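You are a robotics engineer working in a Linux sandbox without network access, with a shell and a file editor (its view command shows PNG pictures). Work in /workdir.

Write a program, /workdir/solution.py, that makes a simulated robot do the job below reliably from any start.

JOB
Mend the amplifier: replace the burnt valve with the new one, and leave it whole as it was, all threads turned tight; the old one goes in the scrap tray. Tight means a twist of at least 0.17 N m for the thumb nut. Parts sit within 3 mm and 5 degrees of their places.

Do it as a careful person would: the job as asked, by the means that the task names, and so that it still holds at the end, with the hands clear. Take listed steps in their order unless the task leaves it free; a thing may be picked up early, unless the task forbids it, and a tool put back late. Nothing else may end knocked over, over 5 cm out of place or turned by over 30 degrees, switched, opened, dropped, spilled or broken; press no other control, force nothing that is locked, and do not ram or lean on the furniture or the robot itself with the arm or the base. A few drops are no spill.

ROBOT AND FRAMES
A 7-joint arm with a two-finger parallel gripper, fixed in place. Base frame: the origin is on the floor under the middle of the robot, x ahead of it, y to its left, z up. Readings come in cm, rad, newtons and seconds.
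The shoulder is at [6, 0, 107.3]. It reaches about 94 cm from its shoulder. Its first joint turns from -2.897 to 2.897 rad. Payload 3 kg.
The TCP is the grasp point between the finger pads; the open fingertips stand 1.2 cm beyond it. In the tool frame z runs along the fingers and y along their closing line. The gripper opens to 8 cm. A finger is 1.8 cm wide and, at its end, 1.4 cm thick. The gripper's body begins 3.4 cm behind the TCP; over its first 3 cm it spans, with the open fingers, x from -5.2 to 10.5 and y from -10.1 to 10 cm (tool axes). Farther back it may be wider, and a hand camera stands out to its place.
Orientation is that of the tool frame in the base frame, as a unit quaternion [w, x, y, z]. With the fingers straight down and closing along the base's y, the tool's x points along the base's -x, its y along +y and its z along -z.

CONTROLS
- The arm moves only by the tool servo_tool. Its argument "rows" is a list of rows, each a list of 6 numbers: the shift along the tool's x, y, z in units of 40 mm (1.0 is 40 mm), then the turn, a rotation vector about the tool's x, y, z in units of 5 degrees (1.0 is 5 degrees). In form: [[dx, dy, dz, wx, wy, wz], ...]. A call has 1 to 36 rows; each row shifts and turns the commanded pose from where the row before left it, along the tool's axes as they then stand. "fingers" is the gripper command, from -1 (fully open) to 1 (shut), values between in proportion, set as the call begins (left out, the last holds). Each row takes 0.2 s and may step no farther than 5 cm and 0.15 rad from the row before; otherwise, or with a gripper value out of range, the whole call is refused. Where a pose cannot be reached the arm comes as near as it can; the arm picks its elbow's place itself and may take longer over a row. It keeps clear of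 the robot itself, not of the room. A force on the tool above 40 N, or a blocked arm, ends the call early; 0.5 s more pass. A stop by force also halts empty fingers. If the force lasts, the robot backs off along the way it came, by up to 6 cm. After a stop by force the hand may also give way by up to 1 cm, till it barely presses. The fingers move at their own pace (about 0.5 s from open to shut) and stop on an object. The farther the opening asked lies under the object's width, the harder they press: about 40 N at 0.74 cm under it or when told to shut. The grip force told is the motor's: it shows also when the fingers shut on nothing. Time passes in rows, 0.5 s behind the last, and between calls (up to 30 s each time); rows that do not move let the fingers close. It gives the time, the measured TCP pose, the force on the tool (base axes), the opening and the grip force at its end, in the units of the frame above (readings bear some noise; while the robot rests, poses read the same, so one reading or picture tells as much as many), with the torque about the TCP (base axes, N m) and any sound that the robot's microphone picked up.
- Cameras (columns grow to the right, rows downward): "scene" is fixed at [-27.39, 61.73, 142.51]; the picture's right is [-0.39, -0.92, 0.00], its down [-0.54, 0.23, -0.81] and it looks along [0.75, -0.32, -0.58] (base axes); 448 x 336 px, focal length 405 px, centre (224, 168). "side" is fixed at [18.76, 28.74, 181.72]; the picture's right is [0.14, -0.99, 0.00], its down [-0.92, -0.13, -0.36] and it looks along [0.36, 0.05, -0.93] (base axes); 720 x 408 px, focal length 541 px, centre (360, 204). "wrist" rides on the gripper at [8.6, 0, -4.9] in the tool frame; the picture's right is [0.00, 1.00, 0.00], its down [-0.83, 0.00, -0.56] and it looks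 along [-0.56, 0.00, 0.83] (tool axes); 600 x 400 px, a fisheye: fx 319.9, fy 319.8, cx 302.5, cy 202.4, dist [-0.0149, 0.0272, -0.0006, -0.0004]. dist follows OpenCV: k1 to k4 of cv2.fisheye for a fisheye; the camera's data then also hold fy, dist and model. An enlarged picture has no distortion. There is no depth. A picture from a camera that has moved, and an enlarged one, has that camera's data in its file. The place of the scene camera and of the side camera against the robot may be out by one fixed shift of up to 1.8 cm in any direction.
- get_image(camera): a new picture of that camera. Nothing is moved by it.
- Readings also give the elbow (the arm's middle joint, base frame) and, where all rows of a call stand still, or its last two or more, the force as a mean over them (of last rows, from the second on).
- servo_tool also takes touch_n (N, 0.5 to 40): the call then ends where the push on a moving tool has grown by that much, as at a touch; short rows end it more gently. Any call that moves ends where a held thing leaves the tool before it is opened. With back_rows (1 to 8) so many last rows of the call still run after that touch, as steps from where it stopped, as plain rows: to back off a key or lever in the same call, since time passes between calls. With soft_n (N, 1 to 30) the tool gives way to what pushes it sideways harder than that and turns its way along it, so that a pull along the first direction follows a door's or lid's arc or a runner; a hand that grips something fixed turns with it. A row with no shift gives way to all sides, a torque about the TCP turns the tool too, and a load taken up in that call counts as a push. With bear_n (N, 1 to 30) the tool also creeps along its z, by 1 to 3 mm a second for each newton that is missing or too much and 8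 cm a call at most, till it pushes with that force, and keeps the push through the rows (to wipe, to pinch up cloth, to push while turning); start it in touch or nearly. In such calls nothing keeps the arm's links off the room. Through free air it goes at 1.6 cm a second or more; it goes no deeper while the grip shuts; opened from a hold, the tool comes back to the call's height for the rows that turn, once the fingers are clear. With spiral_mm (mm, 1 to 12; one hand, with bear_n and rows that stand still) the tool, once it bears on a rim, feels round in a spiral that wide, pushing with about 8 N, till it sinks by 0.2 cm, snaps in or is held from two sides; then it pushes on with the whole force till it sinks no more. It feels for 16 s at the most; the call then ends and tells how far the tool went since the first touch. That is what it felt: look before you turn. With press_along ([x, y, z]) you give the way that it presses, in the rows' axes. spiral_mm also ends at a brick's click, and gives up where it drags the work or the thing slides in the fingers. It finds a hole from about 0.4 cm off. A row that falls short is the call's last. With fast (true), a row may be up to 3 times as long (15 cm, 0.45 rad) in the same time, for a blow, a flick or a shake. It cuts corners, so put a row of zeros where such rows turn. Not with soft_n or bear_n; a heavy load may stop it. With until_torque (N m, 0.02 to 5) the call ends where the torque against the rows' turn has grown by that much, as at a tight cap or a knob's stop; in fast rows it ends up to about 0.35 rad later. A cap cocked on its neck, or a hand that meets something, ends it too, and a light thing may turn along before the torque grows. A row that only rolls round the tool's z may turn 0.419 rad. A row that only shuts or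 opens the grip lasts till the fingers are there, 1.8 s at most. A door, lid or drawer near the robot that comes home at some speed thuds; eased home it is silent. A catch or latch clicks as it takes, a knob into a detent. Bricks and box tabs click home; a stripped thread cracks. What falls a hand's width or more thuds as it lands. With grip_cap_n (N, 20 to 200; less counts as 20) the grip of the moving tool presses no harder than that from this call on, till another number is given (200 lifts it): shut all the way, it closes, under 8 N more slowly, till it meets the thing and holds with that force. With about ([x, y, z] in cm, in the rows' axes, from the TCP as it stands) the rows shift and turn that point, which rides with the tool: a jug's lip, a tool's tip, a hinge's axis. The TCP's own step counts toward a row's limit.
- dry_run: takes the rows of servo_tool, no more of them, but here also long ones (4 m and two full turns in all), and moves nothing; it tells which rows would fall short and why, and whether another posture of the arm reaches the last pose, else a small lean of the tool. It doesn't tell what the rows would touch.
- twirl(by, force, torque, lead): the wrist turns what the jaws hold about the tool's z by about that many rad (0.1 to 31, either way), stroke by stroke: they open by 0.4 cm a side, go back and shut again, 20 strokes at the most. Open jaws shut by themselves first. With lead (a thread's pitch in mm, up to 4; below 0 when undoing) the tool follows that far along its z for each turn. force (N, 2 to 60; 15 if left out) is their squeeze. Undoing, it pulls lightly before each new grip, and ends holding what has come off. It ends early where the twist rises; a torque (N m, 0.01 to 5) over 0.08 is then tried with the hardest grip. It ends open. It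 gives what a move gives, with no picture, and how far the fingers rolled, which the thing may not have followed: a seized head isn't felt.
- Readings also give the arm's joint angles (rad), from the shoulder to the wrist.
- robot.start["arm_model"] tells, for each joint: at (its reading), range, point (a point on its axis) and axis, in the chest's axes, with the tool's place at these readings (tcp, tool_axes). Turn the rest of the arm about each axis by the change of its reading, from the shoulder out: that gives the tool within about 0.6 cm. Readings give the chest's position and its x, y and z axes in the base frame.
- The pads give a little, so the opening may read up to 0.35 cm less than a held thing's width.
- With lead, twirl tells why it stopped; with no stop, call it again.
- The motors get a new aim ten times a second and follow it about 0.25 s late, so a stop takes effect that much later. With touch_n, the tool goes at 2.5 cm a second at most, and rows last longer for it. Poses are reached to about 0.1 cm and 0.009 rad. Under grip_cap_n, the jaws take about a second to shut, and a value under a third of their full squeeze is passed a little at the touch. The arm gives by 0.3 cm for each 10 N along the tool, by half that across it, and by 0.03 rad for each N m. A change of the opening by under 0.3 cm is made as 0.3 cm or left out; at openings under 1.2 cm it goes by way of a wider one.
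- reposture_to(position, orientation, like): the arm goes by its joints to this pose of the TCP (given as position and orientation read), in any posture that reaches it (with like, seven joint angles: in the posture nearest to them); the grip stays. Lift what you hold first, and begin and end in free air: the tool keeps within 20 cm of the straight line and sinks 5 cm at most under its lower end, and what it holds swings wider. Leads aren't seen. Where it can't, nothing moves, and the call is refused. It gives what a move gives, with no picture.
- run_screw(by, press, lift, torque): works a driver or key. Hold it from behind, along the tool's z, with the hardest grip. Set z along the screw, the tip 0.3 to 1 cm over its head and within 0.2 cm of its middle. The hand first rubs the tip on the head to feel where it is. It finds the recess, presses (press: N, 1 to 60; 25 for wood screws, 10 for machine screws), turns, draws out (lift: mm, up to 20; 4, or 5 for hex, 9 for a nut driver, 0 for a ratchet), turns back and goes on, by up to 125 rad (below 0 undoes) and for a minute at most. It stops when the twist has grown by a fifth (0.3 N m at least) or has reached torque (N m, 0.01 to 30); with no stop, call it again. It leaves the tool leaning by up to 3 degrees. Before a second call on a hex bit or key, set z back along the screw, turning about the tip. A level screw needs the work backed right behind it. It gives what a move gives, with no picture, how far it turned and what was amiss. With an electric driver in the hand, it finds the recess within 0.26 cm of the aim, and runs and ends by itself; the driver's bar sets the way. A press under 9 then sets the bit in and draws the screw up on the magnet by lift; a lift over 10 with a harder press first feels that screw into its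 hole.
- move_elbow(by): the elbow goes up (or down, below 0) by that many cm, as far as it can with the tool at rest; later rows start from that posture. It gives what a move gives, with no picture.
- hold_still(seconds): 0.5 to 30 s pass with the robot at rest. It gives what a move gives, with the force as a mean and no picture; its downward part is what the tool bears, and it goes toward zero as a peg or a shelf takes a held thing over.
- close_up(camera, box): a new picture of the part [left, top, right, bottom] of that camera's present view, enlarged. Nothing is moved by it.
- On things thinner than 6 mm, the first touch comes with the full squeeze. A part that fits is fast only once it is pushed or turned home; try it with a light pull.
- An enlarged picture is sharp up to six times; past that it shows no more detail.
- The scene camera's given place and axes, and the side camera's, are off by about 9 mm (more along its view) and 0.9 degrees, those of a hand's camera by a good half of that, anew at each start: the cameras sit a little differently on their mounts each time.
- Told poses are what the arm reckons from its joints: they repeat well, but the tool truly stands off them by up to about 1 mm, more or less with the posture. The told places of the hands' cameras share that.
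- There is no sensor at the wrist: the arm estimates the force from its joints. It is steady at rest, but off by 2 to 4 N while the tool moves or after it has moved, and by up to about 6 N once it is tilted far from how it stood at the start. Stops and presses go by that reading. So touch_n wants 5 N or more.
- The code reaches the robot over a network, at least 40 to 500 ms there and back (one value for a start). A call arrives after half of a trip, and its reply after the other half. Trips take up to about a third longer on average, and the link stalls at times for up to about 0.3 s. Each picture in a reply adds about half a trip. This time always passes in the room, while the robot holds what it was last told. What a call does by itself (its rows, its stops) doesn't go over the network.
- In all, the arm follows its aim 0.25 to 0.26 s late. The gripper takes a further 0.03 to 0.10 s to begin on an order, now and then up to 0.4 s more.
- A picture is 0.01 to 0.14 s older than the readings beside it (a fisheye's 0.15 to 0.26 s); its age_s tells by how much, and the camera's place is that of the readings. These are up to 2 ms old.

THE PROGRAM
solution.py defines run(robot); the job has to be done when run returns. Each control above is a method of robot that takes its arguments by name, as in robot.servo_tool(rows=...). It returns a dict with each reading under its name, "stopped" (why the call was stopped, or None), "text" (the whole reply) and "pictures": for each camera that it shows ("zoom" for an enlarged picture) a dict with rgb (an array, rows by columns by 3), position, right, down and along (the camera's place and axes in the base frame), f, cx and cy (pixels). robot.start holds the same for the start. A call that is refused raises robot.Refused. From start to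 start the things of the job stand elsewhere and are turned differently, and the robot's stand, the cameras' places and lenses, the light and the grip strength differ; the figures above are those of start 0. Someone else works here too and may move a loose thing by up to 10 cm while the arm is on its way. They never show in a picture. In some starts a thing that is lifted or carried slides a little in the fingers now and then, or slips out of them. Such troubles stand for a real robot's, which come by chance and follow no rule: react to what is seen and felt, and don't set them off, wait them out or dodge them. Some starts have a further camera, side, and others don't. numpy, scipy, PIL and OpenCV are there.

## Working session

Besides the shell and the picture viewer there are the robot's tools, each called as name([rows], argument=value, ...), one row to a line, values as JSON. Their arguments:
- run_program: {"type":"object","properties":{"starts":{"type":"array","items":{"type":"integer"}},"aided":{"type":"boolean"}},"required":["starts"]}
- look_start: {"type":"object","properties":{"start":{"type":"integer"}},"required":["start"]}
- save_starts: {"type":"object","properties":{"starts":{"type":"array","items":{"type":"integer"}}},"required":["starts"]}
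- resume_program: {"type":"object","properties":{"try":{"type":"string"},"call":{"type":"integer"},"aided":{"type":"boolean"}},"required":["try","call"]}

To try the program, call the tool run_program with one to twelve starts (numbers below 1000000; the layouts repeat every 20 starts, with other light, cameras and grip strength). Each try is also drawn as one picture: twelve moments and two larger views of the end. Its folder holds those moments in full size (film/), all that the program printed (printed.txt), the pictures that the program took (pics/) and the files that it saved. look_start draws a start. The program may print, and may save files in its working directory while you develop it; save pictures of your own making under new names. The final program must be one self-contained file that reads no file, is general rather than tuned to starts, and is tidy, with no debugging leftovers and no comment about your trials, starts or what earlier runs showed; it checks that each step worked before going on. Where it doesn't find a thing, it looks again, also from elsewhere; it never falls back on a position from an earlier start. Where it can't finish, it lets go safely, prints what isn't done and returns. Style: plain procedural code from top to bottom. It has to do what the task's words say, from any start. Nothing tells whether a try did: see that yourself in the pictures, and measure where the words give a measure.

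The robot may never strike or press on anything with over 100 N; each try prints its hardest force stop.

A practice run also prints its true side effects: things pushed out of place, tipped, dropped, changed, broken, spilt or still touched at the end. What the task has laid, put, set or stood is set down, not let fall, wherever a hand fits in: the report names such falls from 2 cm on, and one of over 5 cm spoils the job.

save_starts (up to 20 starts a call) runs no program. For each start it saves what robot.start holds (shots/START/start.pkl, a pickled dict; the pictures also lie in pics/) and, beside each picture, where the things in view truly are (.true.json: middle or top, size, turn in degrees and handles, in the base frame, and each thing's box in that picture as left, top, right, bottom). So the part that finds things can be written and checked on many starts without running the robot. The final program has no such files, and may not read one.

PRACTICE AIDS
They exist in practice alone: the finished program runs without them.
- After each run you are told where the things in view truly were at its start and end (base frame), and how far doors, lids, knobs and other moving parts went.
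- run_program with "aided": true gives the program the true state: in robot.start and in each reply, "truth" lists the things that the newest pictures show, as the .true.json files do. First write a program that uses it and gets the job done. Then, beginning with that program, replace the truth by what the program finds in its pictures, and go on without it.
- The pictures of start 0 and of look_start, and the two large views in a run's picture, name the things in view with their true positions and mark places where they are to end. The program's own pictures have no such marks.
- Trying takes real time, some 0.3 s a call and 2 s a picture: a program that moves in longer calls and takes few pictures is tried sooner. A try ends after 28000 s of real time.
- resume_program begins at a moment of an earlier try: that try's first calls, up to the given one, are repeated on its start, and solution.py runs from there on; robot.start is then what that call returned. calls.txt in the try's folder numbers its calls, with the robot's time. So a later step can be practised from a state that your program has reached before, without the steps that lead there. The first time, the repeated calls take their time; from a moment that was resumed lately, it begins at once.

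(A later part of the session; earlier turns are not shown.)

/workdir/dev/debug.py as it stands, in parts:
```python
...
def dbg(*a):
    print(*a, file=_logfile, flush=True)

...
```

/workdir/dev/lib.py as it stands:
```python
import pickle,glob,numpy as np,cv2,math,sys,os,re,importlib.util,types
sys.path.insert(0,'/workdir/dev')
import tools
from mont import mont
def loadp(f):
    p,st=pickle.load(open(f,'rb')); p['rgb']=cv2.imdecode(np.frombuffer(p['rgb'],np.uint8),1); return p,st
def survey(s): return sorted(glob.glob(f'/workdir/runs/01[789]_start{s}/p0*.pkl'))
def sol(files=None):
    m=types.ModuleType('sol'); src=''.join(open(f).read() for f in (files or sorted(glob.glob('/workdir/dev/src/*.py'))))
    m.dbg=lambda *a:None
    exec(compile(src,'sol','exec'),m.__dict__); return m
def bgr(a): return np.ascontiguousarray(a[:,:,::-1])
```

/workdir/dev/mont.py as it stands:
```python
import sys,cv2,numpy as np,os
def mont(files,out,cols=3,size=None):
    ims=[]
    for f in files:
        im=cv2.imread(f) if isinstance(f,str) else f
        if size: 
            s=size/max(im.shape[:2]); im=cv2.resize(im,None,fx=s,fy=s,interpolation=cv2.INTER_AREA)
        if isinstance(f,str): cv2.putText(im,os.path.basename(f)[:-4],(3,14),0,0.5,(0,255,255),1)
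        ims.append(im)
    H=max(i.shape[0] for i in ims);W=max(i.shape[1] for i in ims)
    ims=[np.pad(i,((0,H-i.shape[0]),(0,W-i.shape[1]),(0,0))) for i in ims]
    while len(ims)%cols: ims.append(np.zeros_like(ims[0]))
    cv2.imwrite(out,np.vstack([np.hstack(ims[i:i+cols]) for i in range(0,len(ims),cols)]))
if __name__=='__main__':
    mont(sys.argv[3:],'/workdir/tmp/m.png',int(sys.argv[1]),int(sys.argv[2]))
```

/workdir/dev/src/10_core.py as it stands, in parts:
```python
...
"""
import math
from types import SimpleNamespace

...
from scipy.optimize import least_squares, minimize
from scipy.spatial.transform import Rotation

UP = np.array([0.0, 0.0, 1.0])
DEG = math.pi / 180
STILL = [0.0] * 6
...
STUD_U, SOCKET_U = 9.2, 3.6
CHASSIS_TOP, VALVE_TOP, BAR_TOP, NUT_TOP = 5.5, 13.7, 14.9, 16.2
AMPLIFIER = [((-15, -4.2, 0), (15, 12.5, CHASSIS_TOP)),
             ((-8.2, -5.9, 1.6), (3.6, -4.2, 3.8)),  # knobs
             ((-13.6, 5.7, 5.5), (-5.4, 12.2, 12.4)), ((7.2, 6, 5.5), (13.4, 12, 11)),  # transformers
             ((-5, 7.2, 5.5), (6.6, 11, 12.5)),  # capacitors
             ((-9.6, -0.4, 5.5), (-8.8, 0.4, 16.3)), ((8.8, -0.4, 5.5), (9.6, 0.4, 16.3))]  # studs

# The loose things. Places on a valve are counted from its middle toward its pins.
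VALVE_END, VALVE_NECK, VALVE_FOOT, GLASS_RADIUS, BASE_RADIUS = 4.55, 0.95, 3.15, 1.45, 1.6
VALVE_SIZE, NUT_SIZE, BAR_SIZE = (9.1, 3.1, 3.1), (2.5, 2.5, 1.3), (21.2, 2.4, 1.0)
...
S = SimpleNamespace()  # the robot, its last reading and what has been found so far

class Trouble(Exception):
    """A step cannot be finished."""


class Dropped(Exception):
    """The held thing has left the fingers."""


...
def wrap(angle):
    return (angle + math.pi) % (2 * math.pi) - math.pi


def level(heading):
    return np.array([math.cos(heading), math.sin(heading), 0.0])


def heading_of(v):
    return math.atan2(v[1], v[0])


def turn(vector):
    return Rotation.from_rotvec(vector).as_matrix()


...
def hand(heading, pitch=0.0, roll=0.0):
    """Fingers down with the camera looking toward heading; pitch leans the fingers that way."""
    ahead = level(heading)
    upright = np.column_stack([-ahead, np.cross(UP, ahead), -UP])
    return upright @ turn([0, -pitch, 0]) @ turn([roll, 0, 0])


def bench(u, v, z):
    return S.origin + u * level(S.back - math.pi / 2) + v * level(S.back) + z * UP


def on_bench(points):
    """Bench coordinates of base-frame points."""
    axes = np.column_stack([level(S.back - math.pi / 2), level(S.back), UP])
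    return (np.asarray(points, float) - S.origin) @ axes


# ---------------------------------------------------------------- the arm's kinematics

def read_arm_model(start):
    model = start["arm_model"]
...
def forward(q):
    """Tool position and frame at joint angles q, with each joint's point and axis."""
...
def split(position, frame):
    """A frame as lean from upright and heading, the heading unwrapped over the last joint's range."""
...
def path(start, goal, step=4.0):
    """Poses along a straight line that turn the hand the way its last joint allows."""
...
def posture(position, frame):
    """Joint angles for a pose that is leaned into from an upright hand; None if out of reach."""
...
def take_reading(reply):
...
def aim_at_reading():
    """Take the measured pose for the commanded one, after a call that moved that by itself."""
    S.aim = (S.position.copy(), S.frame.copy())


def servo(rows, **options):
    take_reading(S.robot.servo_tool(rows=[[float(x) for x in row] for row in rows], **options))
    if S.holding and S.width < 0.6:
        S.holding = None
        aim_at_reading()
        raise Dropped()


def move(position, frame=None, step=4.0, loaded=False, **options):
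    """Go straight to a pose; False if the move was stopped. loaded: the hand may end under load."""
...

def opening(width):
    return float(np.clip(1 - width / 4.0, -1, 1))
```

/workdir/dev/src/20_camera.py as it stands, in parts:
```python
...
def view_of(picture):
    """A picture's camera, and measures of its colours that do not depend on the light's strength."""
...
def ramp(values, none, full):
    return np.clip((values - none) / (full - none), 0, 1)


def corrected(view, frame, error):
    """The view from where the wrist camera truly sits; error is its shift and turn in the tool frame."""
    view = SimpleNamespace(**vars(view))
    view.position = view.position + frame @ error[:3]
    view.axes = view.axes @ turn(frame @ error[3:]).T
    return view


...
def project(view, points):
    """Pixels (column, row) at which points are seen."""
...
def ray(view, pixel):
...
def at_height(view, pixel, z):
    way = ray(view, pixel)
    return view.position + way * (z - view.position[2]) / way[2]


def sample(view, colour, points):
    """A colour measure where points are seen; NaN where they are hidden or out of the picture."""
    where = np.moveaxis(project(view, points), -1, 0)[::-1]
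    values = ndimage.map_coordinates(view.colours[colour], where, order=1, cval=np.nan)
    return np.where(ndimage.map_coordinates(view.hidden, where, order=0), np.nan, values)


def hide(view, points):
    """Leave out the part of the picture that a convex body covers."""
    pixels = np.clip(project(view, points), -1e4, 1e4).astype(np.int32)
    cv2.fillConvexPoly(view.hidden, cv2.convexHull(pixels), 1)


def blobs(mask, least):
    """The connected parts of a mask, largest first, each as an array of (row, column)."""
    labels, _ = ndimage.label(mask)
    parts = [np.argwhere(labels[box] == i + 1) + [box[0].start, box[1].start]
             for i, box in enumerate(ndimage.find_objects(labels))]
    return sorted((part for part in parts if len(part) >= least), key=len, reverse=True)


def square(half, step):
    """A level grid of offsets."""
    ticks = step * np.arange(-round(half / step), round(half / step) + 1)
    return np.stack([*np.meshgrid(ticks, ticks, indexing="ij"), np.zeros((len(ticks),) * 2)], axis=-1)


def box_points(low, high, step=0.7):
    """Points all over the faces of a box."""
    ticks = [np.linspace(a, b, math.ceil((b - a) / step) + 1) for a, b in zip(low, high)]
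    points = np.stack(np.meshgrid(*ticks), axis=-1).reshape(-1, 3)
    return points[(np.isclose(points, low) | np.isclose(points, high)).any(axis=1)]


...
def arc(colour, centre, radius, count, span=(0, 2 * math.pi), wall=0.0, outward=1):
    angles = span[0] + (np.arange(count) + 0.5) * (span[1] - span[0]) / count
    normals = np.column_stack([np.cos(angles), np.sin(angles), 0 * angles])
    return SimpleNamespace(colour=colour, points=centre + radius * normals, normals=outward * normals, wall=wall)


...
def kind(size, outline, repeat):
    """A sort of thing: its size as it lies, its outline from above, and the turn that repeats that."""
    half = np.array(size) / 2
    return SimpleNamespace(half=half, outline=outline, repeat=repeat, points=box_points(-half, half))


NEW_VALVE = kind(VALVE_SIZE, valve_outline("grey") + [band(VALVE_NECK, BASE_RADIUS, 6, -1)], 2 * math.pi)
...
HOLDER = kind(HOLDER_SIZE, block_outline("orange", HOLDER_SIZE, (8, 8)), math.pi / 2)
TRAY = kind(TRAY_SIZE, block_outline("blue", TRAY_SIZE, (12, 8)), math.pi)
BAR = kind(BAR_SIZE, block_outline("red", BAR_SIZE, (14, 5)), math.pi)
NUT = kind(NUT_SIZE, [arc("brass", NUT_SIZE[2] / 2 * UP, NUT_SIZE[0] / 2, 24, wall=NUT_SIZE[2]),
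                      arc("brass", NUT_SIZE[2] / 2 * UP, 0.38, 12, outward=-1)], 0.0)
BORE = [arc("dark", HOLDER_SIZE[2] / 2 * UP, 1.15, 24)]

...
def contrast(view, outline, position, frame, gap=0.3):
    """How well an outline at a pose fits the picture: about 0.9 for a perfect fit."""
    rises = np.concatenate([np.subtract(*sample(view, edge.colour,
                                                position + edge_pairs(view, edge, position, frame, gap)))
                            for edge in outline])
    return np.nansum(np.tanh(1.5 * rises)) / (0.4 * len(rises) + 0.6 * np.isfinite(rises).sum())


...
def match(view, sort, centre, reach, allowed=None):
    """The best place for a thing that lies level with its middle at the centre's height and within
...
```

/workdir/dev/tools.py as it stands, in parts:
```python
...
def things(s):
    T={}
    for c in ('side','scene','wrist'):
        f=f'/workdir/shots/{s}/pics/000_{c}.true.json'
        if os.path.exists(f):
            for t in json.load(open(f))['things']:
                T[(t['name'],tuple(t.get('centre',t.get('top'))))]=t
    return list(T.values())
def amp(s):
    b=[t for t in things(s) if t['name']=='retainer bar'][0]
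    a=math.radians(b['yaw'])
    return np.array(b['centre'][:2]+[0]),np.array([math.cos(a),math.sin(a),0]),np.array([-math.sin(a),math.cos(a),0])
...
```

```bash
cd /workdir && python3 - <<'EOF'
s=open('dev/src/10_core.py').read()
s=s.replace('''class Trouble(Exception):
    """A step cannot be finished."""


class Dropped(Exception):
    """The held thing has left the fingers."""
''','''class Mishap(Exception):
    """Something went otherwise than planned; the step looks again and has another go."""


class Trouble(Exception):
    """A step cannot be finished."""
''')
s=s.replace('''        S.holding = None
        aim_at_reading()
        raise Dropped()
''','''        name, S.holding = S.holding, None
        aim_at_reading()
        raise Mishap(f"the {name} slipped out of the fingers")
''')
s=s.replace('''def bench(u, v, z):
    return S.origin + u * level(S.back - math.pi / 2) + v * level(S.back) + z * UP


def on_bench(points):
    """Bench coordinates of base-frame points."""
    axes = np.column_stack([level(S.back - math.pi / 2), level(S.back), UP])
    return (np.asarray(points, float) - S.origin) @ axes
''','''def bench(u, v, z):
    return S.origin + S.axes @ [u, v, z]


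def on_bench(points):
    """Bench coordinates of base-frame points."""
    return (points - S.origin) @ S.axes


def apart(a, b):
    """The level distance between points."""
    return np.linalg.norm((a - b)[..., :2], axis=-1)
''')
s=s.replace('''def opening(width):
    return float(np.clip(1 - width / 4.0, -1, 1))
''','''def go(position, frame=None, step=4.0):
    """A move through free air, which has to arrive."""
    if not move(position, frame, step):
        raise Mishap(f"a move was stopped: {S.stopped}")


def rise(height):
    go(S.aim[0] + height * UP, step=1.5)


def feel(position, expected=None, step=0.15):
    """Creep to a position; True if a touch came first. One away from the expected height is tried twice."""
    heights = [] if expected is None else [expected]
    for _ in range(8):
        if move(position, step=step, touch_n=6):
            return False
        if any(abs(S.position[2] - z) < 0.12 for z in heights):
            break
        heights.append(S.position[2])
    return True


def fingers(width):
    """Open the fingers to a width, or shut them with 0."""
    if width:
        S.holding = None
    servo([STILL], fingers=float(np.clip(1 - width / 4.0, -1, 1)))


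def rest():
    take_reading(S.robot.hold_still(seconds=0.5))
''')
open('dev/src/10_core.py','w').write(s)
s=open('dev/src/20_camera.py').read()
s=s.replace('''BORE = [''','''STANDING_VALVE = kind(VALVE_SIZE[::-1], [arc("grey", 3.1 * UP, GLASS_RADIUS, 24, wall=6.2)], 0.0)
TRAY.points = TRAY.points[np.isclose(np.abs(TRAY.points), TRAY.half)[:, :2].any(axis=1)]  # its walls alone
BORE = [''')
open('dev/src/20_camera.py','w').write(s)
EOF
cat > dev/src/30_plan.py <<'EOF'


# ---------------------------------------------------------------- keeping clear

HAND_BODY = np.array([((-1.95, -10.3, -5), (1.95, 10.3, -3.4)), ((-2.6, -10.4, -10.5), (2.6, 10.4, -5)),
                      ((-5.2, -2.2, -8.6), (-2.5, 2.2, -3.9)),  # the box opposite the camera
                      ((7, -1.7, -8), (10.7, 1.7, -4)), ((2.5, -0.8, -12), (8, 0.8, -6.5)),  # camera and stalk
                      ((-6.5, -9, -15), (6.5, 9, -10.5)), ((-5, -5, -26), (5, 5, -15))])  # wrist
FINGER = np.array([((-0.9, 0, -0.8), (0.9, 1.45, 1.2)), ((-1.05, 0, -3.4), (1.05, 2.6, -0.8))])


def finger_boxes(width):
    one = FINGER + [0, width / 2, 0]
    other = one.copy()
    other[..., 1] = -one[:, ::-1, 1]
    return np.vstack([one, other])


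def thing(sort, position, frame=np.eye(3)):
    return SimpleNamespace(sort=sort, position=position, frame=frame)


def points_of(item):
    return item.position + item.sort.points @ item.frame.T


def held_at(position, frame):
    """The held thing as it stands when the tool has this pose."""
    return thing(S.grip.sort, position + frame @ S.grip.position, frame @ S.grip.frame)


def obstacles(*spared):
    """Points all over what must not be touched."""
    return np.vstack([S.fixtures] + [points_of(item) for name, item in S.things.items()
                                     if name not in (S.holding, *spared)])


def gap_to(cloud, position, frame, boxes):
    """The least distance from a cloud of points to boxes at a pose, up to 5 cm."""
    local = (cloud - position) @ frame
    local = local[((local > boxes[:, 0].min(axis=0) - 5) & (local < boxes[:, 1].max(axis=0) + 5)).all(axis=1)]
    outside = np.maximum(np.maximum(boxes[:, 0] - local[:, None], local[:, None] - boxes[:, 1]), 0)
    return math.sqrt((outside ** 2).sum(axis=-1).min(initial=25))


def room_for(item, cloud):
    return gap_to(cloud, item.position, item.frame, np.array([(-item.sort.half, item.sort.half)]))


def lowest(position, frame, boxes):
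    """The height over the table of the lowest corner of boxes at a pose."""
    return position[2] - S.origin[2] + (boxes * frame[2]).min(axis=1).sum(axis=1).min()


def clearance(position, frame, width, cloud):
    boxes = np.vstack([HAND_BODY, finger_boxes(width)])
    return min(gap_to(cloud, position, frame, boxes), lowest(position, frame, HAND_BODY))


def reachable(position, frame, cloud):
    q = posture(position, frame)
    if q is None or min((q - S.joint_low).min(), (S.joint_high - q).min()) < 0.12 or q[3] < 0.6:
        return False
    wrist = forward(q)[2][5]
    return wrist[2] > S.origin[2] + 9 and np.linalg.norm(cloud - wrist, axis=1).min() > 9


def option(cost, position, frame, width):
    return SimpleNamespace(cost=cost, position=position, frame=frame, width=width)


def choose(options, cloud, least=0.25):
    """The cheapest pose that the arm reaches and that the hand can come down to; None if there is none."""
    free = []
    for pose in options:
        gap = clearance(pose.position, pose.frame, pose.width, cloud)
        if gap >= least and clearance(pose.position + 5 * UP, pose.frame, pose.width, cloud) >= least:
            pose.cost += 1 / gap
            free.append(pose)
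    for pose in sorted(free, key=lambda pose: pose.cost):
        if all(reachable(pose.position + z * UP, pose.frame, cloud) for z in (0, 8)):
            return pose
    return None


def swing(position, frame):
    """How far the hand has to turn to come to a pose."""
    return abs(split(position, frame)[1] - split(*S.aim)[1])


def travel(position, frame):
    """Go up, across and down to a pose, no higher than it takes to clear everything."""
    cloud, (start, start_frame) = obstacles(), S.aim

    def passes(p, R):
        if S.holding:
            load = held_at(p, R)
            if room_for(load, cloud) < 1.0 or points_of(load)[:, 2].min() < S.origin[2] + 3.5:
                return False
        return clearance(p, R, S.width, cloud) > 1.0 and lowest(p, R, finger_boxes(S.width)) > 3.5

    for height in max(start[2], position[2]) + np.arange(0, 36, 1.5):
        over_start, over_goal = np.array([*start[:2], height]), np.array([*position[:2], height])
        poses = [(over_start, start_frame)] + path((over_start, start_frame), (over_goal, frame), 1.5)
        if all(passes(*pose) for pose in poses):
            break
    else:
        raise Mishap("there is no free way")
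    if height > start[2] + 0.1:
        go(over_start, step=2.5)
    if frame[2, 2] > -0.85:
        take_reading(S.robot.move_elbow(by=30))
    go(over_goal, frame, step=3.0)
    if height > position[2] + 0.1:
        go(position, frame, step=2.0)
EOF
cat > dev/src/40_look.py <<'EOF'


# ---------------------------------------------------------------- looking

def look():
    """The wrist camera's view, without the fingers."""
    rest()
    view = corrected(view_of(S.robot.get_image(camera="wrist")["pictures"]["wrist"]), S.frame, S.camera_error)
    for low, high in finger_boxes(S.width):
        hide(view, S.position + box_points(low - 0.1, high + 0.1) @ S.frame.T)
    return view


def look_down(spot, height):
    """Look from straight above a spot, from that height or as little higher as the hand needs."""
    options = []
    for more in (0, 3, 6, 10, 15):
        for heading in S.back + np.arange(12) * 30 * DEG:
            frame = hand(heading, -20 * DEG)
            position = spot + (height + more) * UP - frame @ S.camera
            options.append(option(0.2 * more + swing(position, frame), position, frame, S.width))
    pose = choose(options, obstacles(), 1.5)
    if pose is None:
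        raise Mishap("a place cannot be looked at")
    travel(pose.position, pose.frame)
    return look()


def hide_amplifier(view):
    for low, high in AMPLIFIER + [((-10.7, -1.6, CHASSIS_TOP), (10.7, 1.6, NUT_TOP))]:
        hide(view, S.origin + box_points(low, high, 3.0) @ S.axes.T)
    return view


def bar_in(view):
    """The likeliest pair of nuts on a red bar: how well they fit, and the middles of their tops."""
    spots = [part.mean(axis=0)[::-1] for part in blobs(view.colours["brass"] > 0.6, 6)[:25]]
    spots = [spot for spot in spots if ray(view, spot)[2] < -0.1]
    best = (0.0, None)
    for pair in itertools.combinations(spots, 2):
        under = [at_height(view, spot, view.position[2] - 1) for spot in pair]
        z = view.position[2] - 2 * STUD_U / apart(*under)
        if not 60 < z < 115:
            continue
        nuts = np.array([at_height(view, spot, z) for spot in pair]) + 0.4 * UP
        frame = turn(heading_of(nuts[1] - nuts[0]) * UP)
        fits = [contrast(view, BAR.outline[::2], nuts.mean(axis=0) - 1.8 * UP, frame, 0.8)]
        fits += [contrast(view, NUT.outline[:1], nut - 0.65 * UP, frame, 0.7) for nut in nuts]
        if min(fits) > best[0]:
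            best = (min(fits), nuts)
    return best


def set_bench(nuts):
    """Lay the bench axes through the nuts' tops; the amplifier's back is its side away from the robot."""
    S.origin = nuts.mean(axis=0) - NUT_TOP * UP
    S.back = heading_of(nuts[1] - nuts[0]) + math.pi / 2
    if level(S.back) @ (S.origin - S.shoulder) < 0:
        S.back += math.pi
    S.axes = turn((S.back - math.pi / 2) * UP)


def find_amplifier():
    """Take a hint from the first pictures, or look round for one, and confirm it from above."""
    home, height = S.position.copy(), S.position[2]
    hints = sorted((bar_in(view_of(picture)) for picture in S.robot.start["pictures"].values()),
                   key=lambda hint: -hint[0])
    for bearing in [None] * len(hints) + [0, 40, -40, 80, -80]:
        if bearing is None:
            fit, nuts = hints.pop(0)
        else:
            go(S.shoulder + turn(bearing * DEG * UP) @ (home - S.shoulder), hand(bearing * DEG))
            fit, nuts = bar_in(look())
        if fit < 0.3:
            continue
        set_bench(nuts)
        over = bench(0, -8, 36)
        if not move(np.array([*over[:2], max(height, over[2])]), hand(S.back)) or not move(over):
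            continue
        fit, nuts = bar_in(look())
        if fit > 0.45:
            set_bench(nuts)
            return
    raise Trouble("the amplifier was not found")


def nut_hole(view, top):
    """The middle of the hole in a nut whose top is about at that place; None if no hole shows."""
    for _ in range(2):
        near = top + square(0.65, 0.025)
        cool, radius = sample(view, "cool", near), apart(near, top)
        if np.isnan(cool).any():
            return None
        weight = ramp(cool - np.median(cool[(radius > 0.55) & (radius < 0.65)]), 0.2, 0.5) * (radius < 0.6)
        if weight.sum() < 100:
            return None
        top = np.tensordot(weight, near) / weight.sum()
    return top


def fit_camera(sightings, nut_height=None):
    """Work out how the wrist camera sits and where the nuts are, from sightings of their holes."""
    def nuts_of(x):
        return np.column_stack([x[6:10].reshape(2, 2), [x[10]] * 2])

    def misfit(x):
        nuts = nuts_of(x)
        off = [x[:3] / 0.8, x[3:6] / 0.01, [(apart(*nuts) - 2 * STUD_U) / 0.05]]
        if nut_height is not None:
            off.append([(x[10] - nut_height) / 0.02])
        for view, frame, side, pixel in sightings:
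            view = corrected(view, frame, x[:6])
            off.append(np.cross(ray(view, pixel), nuts[side] - 0.1 * UP - view.position) / 0.04)
        return np.concatenate(off)

    start = [*S.camera_error, *bench(-STUD_U, 0, 0)[:2], *bench(STUD_U, 0, NUT_TOP)]
    x = least_squares(misfit, start, loss="soft_l1", x_scale=[1] * 3 + [0.05] * 3 + [1] * 5).x
    S.camera_error = x[:6]
    set_bench(nuts_of(x))
    dbg("camera", len(sightings), x[:3].round(2), (x[3:6] / DEG).round(2), "rms", misfit(x)[8:].std().round(2) * 0.04, "origin", S.origin.round(2), "back", round(S.back / DEG, 2))


def calibrate():
    """Sight the nuts from all round, and feel the bar for its height."""
    sightings = []
    for place, heading, pitch in (((0, -1, 26), 0, 0), ((-3.4, 0, 27), -90, 0), ((-6, 0, 24), -60, 20),
                                  ((4, -1, 23), 30, 20), ((3.4, 0, 27), 90, 0), ((0, 0, 26), 150, 0),
                                  ((-3, 0, 27), 90, -25), ((2, 0, 21), 90, 0)):
        if not move(bench(*place), hand(S.back + heading * DEG, pitch * DEG)):
            continue
        view = look()
        as_told = corrected(view, S.frame, -S.camera_error)
        for side, u in enumerate((-STUD_U, STUD_U)):
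            middle, _, fit = match(view, NUT, bench(u, 0, NUT_TOP - 0.65), 2.5)
            hole = nut_hole(view, middle + 0.65 * UP) if fit > 0.45 else None
            if hole is not None:
                sightings.append((as_told, S.frame, side, project(view, hole)))
        if len(sightings) > 2:
            fit_camera(sightings)
    if len(sightings) < 8:
        raise Trouble("the nuts were not seen well enough")
    fingers(0)
    go(bench(0, 0, BAR_TOP + 2.4))
    if feel(bench(0, 0, BAR_TOP + 0.4), S.origin[2] + BAR_TOP + 1.2):
        rest()
        fit_camera(sightings, S.position[2] - 1.2 - BAR_TOP + NUT_TOP)
    rise(5)
    fingers(8)


def on_table(points):
    """Whether points lie over the table, outside the amplifier."""
    u, v, _ = np.moveaxis(on_bench(points), -1, 0)
    return (S.table.find_simplex(points[..., :2]) >= 0) & ((abs(u) > 15) | (v < -4.2)) & (v < 16)


def spot_thing(view, sort, near, reach):
    """A thing of that sort lying on the table in a view, and how well it fits."""
    centre = np.array([*near[:2], S.origin[2] + sort.half[2]])
    position, frame, fit = match(view, sort, centre, reach, on_table)
    return thing(sort, position, frame), fit


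def survey():
    """Map the table: its extent, the loose things of the job, and whatever else stands on it."""
    S.fixtures = S.origin + np.vstack([box_points(*box) for box in AMPLIFIER] + [BEHIND]) @ S.axes.T
    S.things = {"bar": thing(BAR, bench(0, 0, BAR_TOP - 0.5), S.axes)}
    for side, u in (("left", -1), ("right", 1)):
        S.things[side + " nut"] = thing(NUT, bench(u * STUD_U, 0, NUT_TOP - 0.65))
        S.things[side + " valve"] = thing(STANDING_VALVE, bench(u * SOCKET_U, 0, VALVE_TOP - VALVE_END), S.axes)
    cells = S.origin + (square(60, 1.0)[:, 25:77] - [8, 0, 0]) @ S.axes.T
    views = []
    for u in (0, 22, -22, -38):
        travel(bench(u, -10, 30), hand(S.back, -20 * DEG))
        if not views:
            front = S.origin + (square(20, 1.0)[:, 2:12]) @ S.axes.T
            S.wood = [np.nanmedian(sample(look(), colour, front)) for colour in ("warm", "cool")]
        views.append(hide_amplifier(look()))
    wood = np.any([sample(view, "wood", cells) > 0.5 for view in views], axis=0)
    seen = np.any([np.isfinite(sample(view, "wood", cells)) for view in views], axis=0)
    top = blobs(ndimage.binary_opening(wood, iterations=2), 1)[0]
    S.table = Delaunay(cells[top[:, 0], top[:, 1], :2][ConvexHull(top).vertices])
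    for name, sort in (("tray", TRAY), ("holder", HOLDER), ("new valve", NEW_VALVE)):
        item, fit = max((spot_thing(view, sort, view.position, 24) for view in views), key=lambda seen: seen[1])
        dbg("survey", name, on_bench(item.position).round(1), round(fit, 2))
        if fit > 0.5:
            S.things[name] = item
    others = cells[ndimage.binary_opening(seen & ~wood, np.ones((2, 2))) & on_table(cells)]
    known = cKDTree(obstacles())
    S.clutter = others[known.query(others)[0] > 3.5]
    S.fixtures = np.vstack([S.fixtures, S.clutter + 2 * UP, S.clutter + 4.5 * UP])
    dbg("clutter", len(S.clutter), "table", on_bench(np.c_[S.table.points, 0 * S.table.points[:, 0]])[:, :2].round().tolist())


def locate(name, sort):
    """Find a thing that lies on the table, where it last was or anywhere else, and sight it from above."""
    places = [(S.things[name].position, 17, 12), (S.things[name].position, 28, 20)] if name in S.things else []
    places += [(bench(u, v, 0), 30, 20) for u, v in ((-22, -6), (0, -14), (22, -6), (-36, -4), (-22, 8), (22, 8))]
    for spot, height, reach in places:
        for _ in range(3):
            spot = np.array([*spot[:2], S.origin[2]])
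            view = hide_amplifier(look_down(spot, height))
            item, fit = spot_thing(view, sort, spot, reach)
            dbg("locate", name, on_bench(item.position).round(2), round(wrap(heading_of(item.frame[:, 0]) - S.back + math.pi / 2) / DEG, 1), round(fit, 2))
            if fit < 0.45:
                break
            if apart(item.position, spot) < 2.5 and height < 20:
                if fit < 0.58:
                    break
                S.things[name] = item
                return item, view
            spot, height, reach = item.position, 17, 6
    raise Trouble(f"the {name} was not found")
EOF
python3 - <<'EOF'
s=open('/workdir/dev/src/10_core.py').read()
s=s.replace("import math\n","import itertools\nimport math\n").replace("from scipy.spatial.transform","from scipy.spatial import ConvexHull, Delaunay, cKDTree\nfrom scipy.spatial.transform")
s=s.replace('''# The loose things.''','''BEHIND = np.array([(u, 14 + 0.36 * z, z) for u in range(-32, 33) for z in range(0, 28)])  # the leaflet's room

# The loose things.''').replace("  # studs\n\nBEHIND","  # studs\nBEHIND")
open('/workdir/dev/src/10_core.py','w').write(s)
EOF
cat > dev/build.sh <<'EOF'
#!/bin/bash
# usage: build.sh [dev [extra.py]] | final
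cd /workdir
if [ "$1" = final ]; then
  cat dev/src/*.py | grep -v '^\s*dbg(' > solution.py
else
  cat dev/src/*.py $2 dev/debug.py > solution.py
fi
python3 -m py_compile solution.py
EOF
chmod +x dev/build.sh
cat > tmp/t6.py <<'EOF'
import sys,time; sys.path.insert(0,'dev')
from lib import *
m=sol(); globals().update({k:v for k,v in vars(m).items() if not k.startswith('__')})
S.wood=(.25,-.45)
for s in range(40):
    st=tools.start(s); o,u,v=tools.amp(s); row='%2d'%s
    P=[st['pictures'][c] for c in ('scene','side','wrist')]+([loadp(survey(s)[0])[0]] if s<20 else [])
    for p in P:
        f,n=bar_in(view_of(p)); row+='  %.2f %5.1f'%(f,np.linalg.norm(n.mean(0)-o-[0,0,90.2])) if n is not None else ' '*12
    print(row,end='\n' if s%2 else ' ||')
EOF
python3 tmp/t6.py
```

```text
Traceback (most recent call last):
  File "/workdir/tmp/t6.py", line 7, in <module>
    P=[st['pictures'][c] for c in ('scene','side','wrist')]+([loadp(survey(s)[0])[0]] if s<20 else [])
                                                                    ~~~~~~^^^
TypeError: survey() takes 0 positional arguments but 1 was given
```

```bash
cd /workdir && ls dev dev/src tmp && cat dev/src/10_core.py
```

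```text
dev:
base.py
build.sh
debug.py
lib.py
mont.py
show.sh
src
tools.py

dev/src:
10_core.py
20_camera.py
30_plan.py
40_look.py

tmp:
all_scene_0.png
all_side_0.png
all_side_8.png
all_wrist_0.png
calib.pkl
m.png
t1.py
t2.py
t3.py
t4.py
t5.py
t6.py
"""Replace the burnt valve of the amplifier and put the amplifier together again.

Lengths are in cm and angles in rad. "Bench" coordinates (u, v, z) have their origin on the table
under the middle of the retainer bar, with u along the bar and v toward the amplifier's back.
"""
import itertools
import math
from types import SimpleNamespace

import cv2
import numpy as np
from scipy import ndimage
from scipy.optimize import least_squares, minimize
from scipy.spatial import ConvexHull, Delaunay, cKDTree
from scipy.spatial.transform import Rotation

UP = np.array([0.0, 0.0, 1.0])
DEG = math.pi / 180
STILL = [0.0] * 6

# The amplifier, with heights over the table. A box is (low corner, high corner).
STUD_U, SOCKET_U = 9.2, 3.6
CHASSIS_TOP, VALVE_TOP, BAR_TOP, NUT_TOP = 5.5, 13.7, 14.9, 16.2
AMPLIFIER = [((-15, -4.2, 0), (15, 12.5, CHASSIS_TOP)),
             ((-8.2, -5.9, 1.6), (3.6, -4.2, 3.8)),  # knobs
             ((-13.6, 5.7, 5.5), (-5.4, 12.2, 12.4)), ((7.2, 6, 5.5), (13.4, 12, 11)),  # transformers
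             ((-5, 7.2, 5.5), (6.6, 11, 12.5)),  # capacitors
             ((-9.6, -0.4, 5.5), (-8.8, 0.4, 16.3)), ((8.8, -0.4, 5.5), (9.6, 0.4, 16.3))]  # studs
BEHIND = np.array([(u, 14 + 0.36 * z, z) for u in range(-32, 33) for z in range(0, 28)])  # the leaflet's room

# The loose things. Places on a valve are counted from its middle toward its pins.
VALVE_END, VALVE_NECK, VALVE_FOOT, GLASS_RADIUS, BASE_RADIUS = 4.55, 0.95, 3.15, 1.45, 1.6
VALVE_SIZE, NUT_SIZE, BAR_SIZE = (9.1, 3.1, 3.1), (2.5, 2.5, 1.3), (21.2, 2.4, 1.0)
HOLDER_SIZE, TRAY_SIZE, TRAY_FLOOR = (6.0, 6.0, 2.2), (16.0, 11.0, 3.0), 0.4

S = SimpleNamespace()  # the robot, its last reading and what has been found so far


class Mishap(Exception):
    """Something went otherwise than planned; the step looks again and has another go."""


class Trouble(Exception):
    """A step cannot be finished."""


# ---------------------------------------------------------------- geometry

def unit(v):
    v = np.asarray(v, float)
    return v / np.linalg.norm(v)


def wrap(angle):
    return (angle + math.pi) % (2 * math.pi) - math.pi


def level(heading):
    return np.array([math.cos(heading), math.sin(heading), 0.0])


def heading_of(v):
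    return math.atan2(v[1], v[0])


def turn(vector):
    return Rotation.from_rotvec(vector).as_matrix()


def turn_between(a, b):
    """The rotation vector, in the axes of frame a, that takes it to frame b."""
    return Rotation.from_matrix(a.T @ b).as_rotvec()


def hand(heading, pitch=0.0, roll=0.0):
    """Fingers down with the camera looking toward heading; pitch leans the fingers that way."""
    ahead = level(heading)
    upright = np.column_stack([-ahead, np.cross(UP, ahead), -UP])
    return upright @ turn([0, -pitch, 0]) @ turn([roll, 0, 0])


def bench(u, v, z):
    return S.origin + S.axes @ [u, v, z]


def on_bench(points):
    """Bench coordinates of base-frame points."""
    return (points - S.origin) @ S.axes


def apart(a, b):
    """The level distance between points."""
    return np.linalg.norm((a - b)[..., :2], axis=-1)


# ---------------------------------------------------------------- the arm's kinematics

def read_arm_model(start):
    model = start["arm_model"]
    chest = np.array(start["chest position"], float)
    S.joint_zero = np.array(model["at"])
    S.joint_low, S.joint_high = np.array(model["range"]).T
    S.joint_points = np.array(model["point"]) + chest
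    S.joint_axes = np.array([unit(a) for a in model["axis"]])
    S.tool_zero = (np.array(model["tcp"]) + chest, np.array(model["tool_axes"]).T)
    S.shoulder = S.joint_points[0]


def forward(q):
    """Tool position and frame at joint angles q, with each joint's point and axis."""
    turns = turn(S.joint_axes * (q - S.joint_zero)[:, None])
    frame, shift = np.eye(3), np.zeros(3)
    points, axes = np.zeros((7, 3)), np.zeros((7, 3))
    for i in range(7):
        points[i] = frame @ S.joint_points[i] + shift
        axes[i] = frame @ S.joint_axes[i]
        frame = frame @ turns[i]
        shift = points[i] - frame @ S.joint_points[i]
    return frame @ S.tool_zero[0] + shift, frame @ S.tool_zero[1], points, axes


def inverse(position, frame, q, steps=25):
    """Joint angles near q that reach the pose, with the elbow kept high; None if there are none."""
    q = np.array(q, float)
    for step in range(steps):
        p, R, points, axes = forward(q)
        error = np.concatenate([(position - p) / 30, R @ turn_between(R, frame)])
        if step > 1 and np.linalg.norm(error) < 0.004:
            return q
        jacobian = np.vstack([np.cross(axes, p - points).T / 30, axes.T])
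        inverted = jacobian.T @ np.linalg.inv(jacobian @ jacobian.T + 1e-3 * np.eye(6))
        wish = np.zeros(7)
        wish[2] = -0.5 * q[2] if step < steps - 8 else 0.0
        change = inverted @ error + wish - inverted @ (jacobian @ wish)
        change *= min(1.0, 0.4 / max(np.abs(change).max(), 1e-9))
        q = np.clip(q + change, S.joint_low, S.joint_high)
    return None


def split(position, frame):
    """A frame as lean from upright and heading, the heading unwrapped over the last joint's range."""
    axis = np.cross(-UP, frame[:, 2])
    lean = axis / max(np.linalg.norm(axis), 1e-9) * math.acos(np.clip(-frame[2, 2], -1, 1))
    heading = heading_of(-(turn(-lean) @ frame)[:, 0])
    middle = heading_of(position - S.shoulder) - (S.joint_low[6] + S.joint_high[6]) / 2
    return lean, middle + wrap(heading - middle)


def path(start, goal, step=4.0):
    """Poses along a straight line that turn the hand the way its last joint allows."""
    (p0, R0), (p1, R1) = start, goal
    (lean0, heading0), (lean1, heading1) = split(p0, R0), split(p1, R1)
    if abs(wrap(heading1 - heading0)) < 0.3:
        heading1 = heading0 + wrap(heading1 - heading0)
    angle = np.linalg.norm(lean1 - lean0) + abs(heading1 - heading0)
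    count = max(1, math.ceil(np.linalg.norm(p1 - p0) / step), math.ceil(angle / 0.14))
    return [(p0 + (p1 - p0) * s,
             turn(lean0 + (lean1 - lean0) * s) @ hand(heading0 + (heading1 - heading0) * s))
            for s in np.arange(1, count + 1) / count]


def posture(position, frame):
    """Joint angles for a pose that is leaned into from an upright hand; None if out of reach."""
    lean, heading = split(position, frame)
    bearing = heading_of(position - S.shoulder)
    q = np.array([bearing, 0.5, 0.0, 1.9, 0.0, 0.8, np.clip(bearing - heading, S.joint_low[6], S.joint_high[6])])
    count = 1 + int(np.linalg.norm(lean) / 0.3)
    for s in np.arange(1, count + 1) / count:
        reached = inverse(position, turn(lean * s) @ hand(heading), q)
        q = q if reached is None else reached
    return reached


# ---------------------------------------------------------------- moving

def take_reading(reply):
    w, x, y, z = reply["orientation"]
    S.reading = reply
    S.position = np.array(reply["position"], float)
    S.frame = Rotation.from_quat([x, y, z, w]).as_matrix()
    S.force = np.array(reply.get("mean force") or reply["ft_force"], float)
    S.width = reply["gripper_width"]
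    S.stopped = reply["stopped"] or ""
    S.heard += str(reply.get("heard") or "")
    return reply


def aim_at_reading():
    """Take the measured pose for the commanded one, after a call that moved that by itself."""
    S.aim = (S.position.copy(), S.frame.copy())


def servo(rows, **options):
    take_reading(S.robot.servo_tool(rows=[[float(x) for x in row] for row in rows], **options))
    if S.holding and S.width < 0.6:
        name, S.holding = S.holding, None
        aim_at_reading()
        raise Mishap(f"the {name} slipped out of the fingers")


def move(position, frame=None, step=4.0, loaded=False, **options):
    """Go straight to a pose; False if the move was stopped. loaded: the hand may end under load."""
    goal = (np.asarray(position, float), S.aim[1] if frame is None else frame)
    rows, (p0, R0) = [], S.aim
    for p1, R1 in path(S.aim, goal, step):
        rows.append([*(R0.T @ (p1 - p0) / 4.0), *(turn_between(R0, R1) / (5 * DEG))])
        p0, R0 = p1, R1
    for first in range(0, len(rows), 36):
        servo(rows[first:first + 36], **options)
        if S.stopped:
            aim_at_reading()
            return False
    S.aim = goal
    if not loaded:
        shift, twist = S.position - goal[0], turn_between(goal[1], S.frame)
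        share = 1.0 if np.linalg.norm(shift) > 0.2 or np.linalg.norm(twist) > 0.02 else 0.25
        S.aim = (goal[0] + share * shift, goal[1] @ turn(share * twist))
    return True


def go(position, frame=None, step=4.0):
    """A move through free air, which has to arrive."""
    if not move(position, frame, step):
        raise Mishap(f"a move was stopped: {S.stopped}")


def rise(height):
    go(S.aim[0] + height * UP, step=1.5)


def feel(position, expected=None, step=0.15):
    """Creep to a position; True if a touch came first. One away from the expected height is tried twice."""
    heights = [] if expected is None else [expected]
    for _ in range(8):
        if move(position, step=step, touch_n=6):
            return False
        if any(abs(S.position[2] - z) < 0.12 for z in heights):
            break
        heights.append(S.position[2])
    return True


def fingers(width):
    """Open the fingers to a width, or shut them with 0."""
    if width:
        S.holding = None
    servo([STILL], fingers=float(np.clip(1 - width / 4.0, -1, 1)))


def rest():
    take_reading(S.robot.hold_still(seconds=0.5))
```

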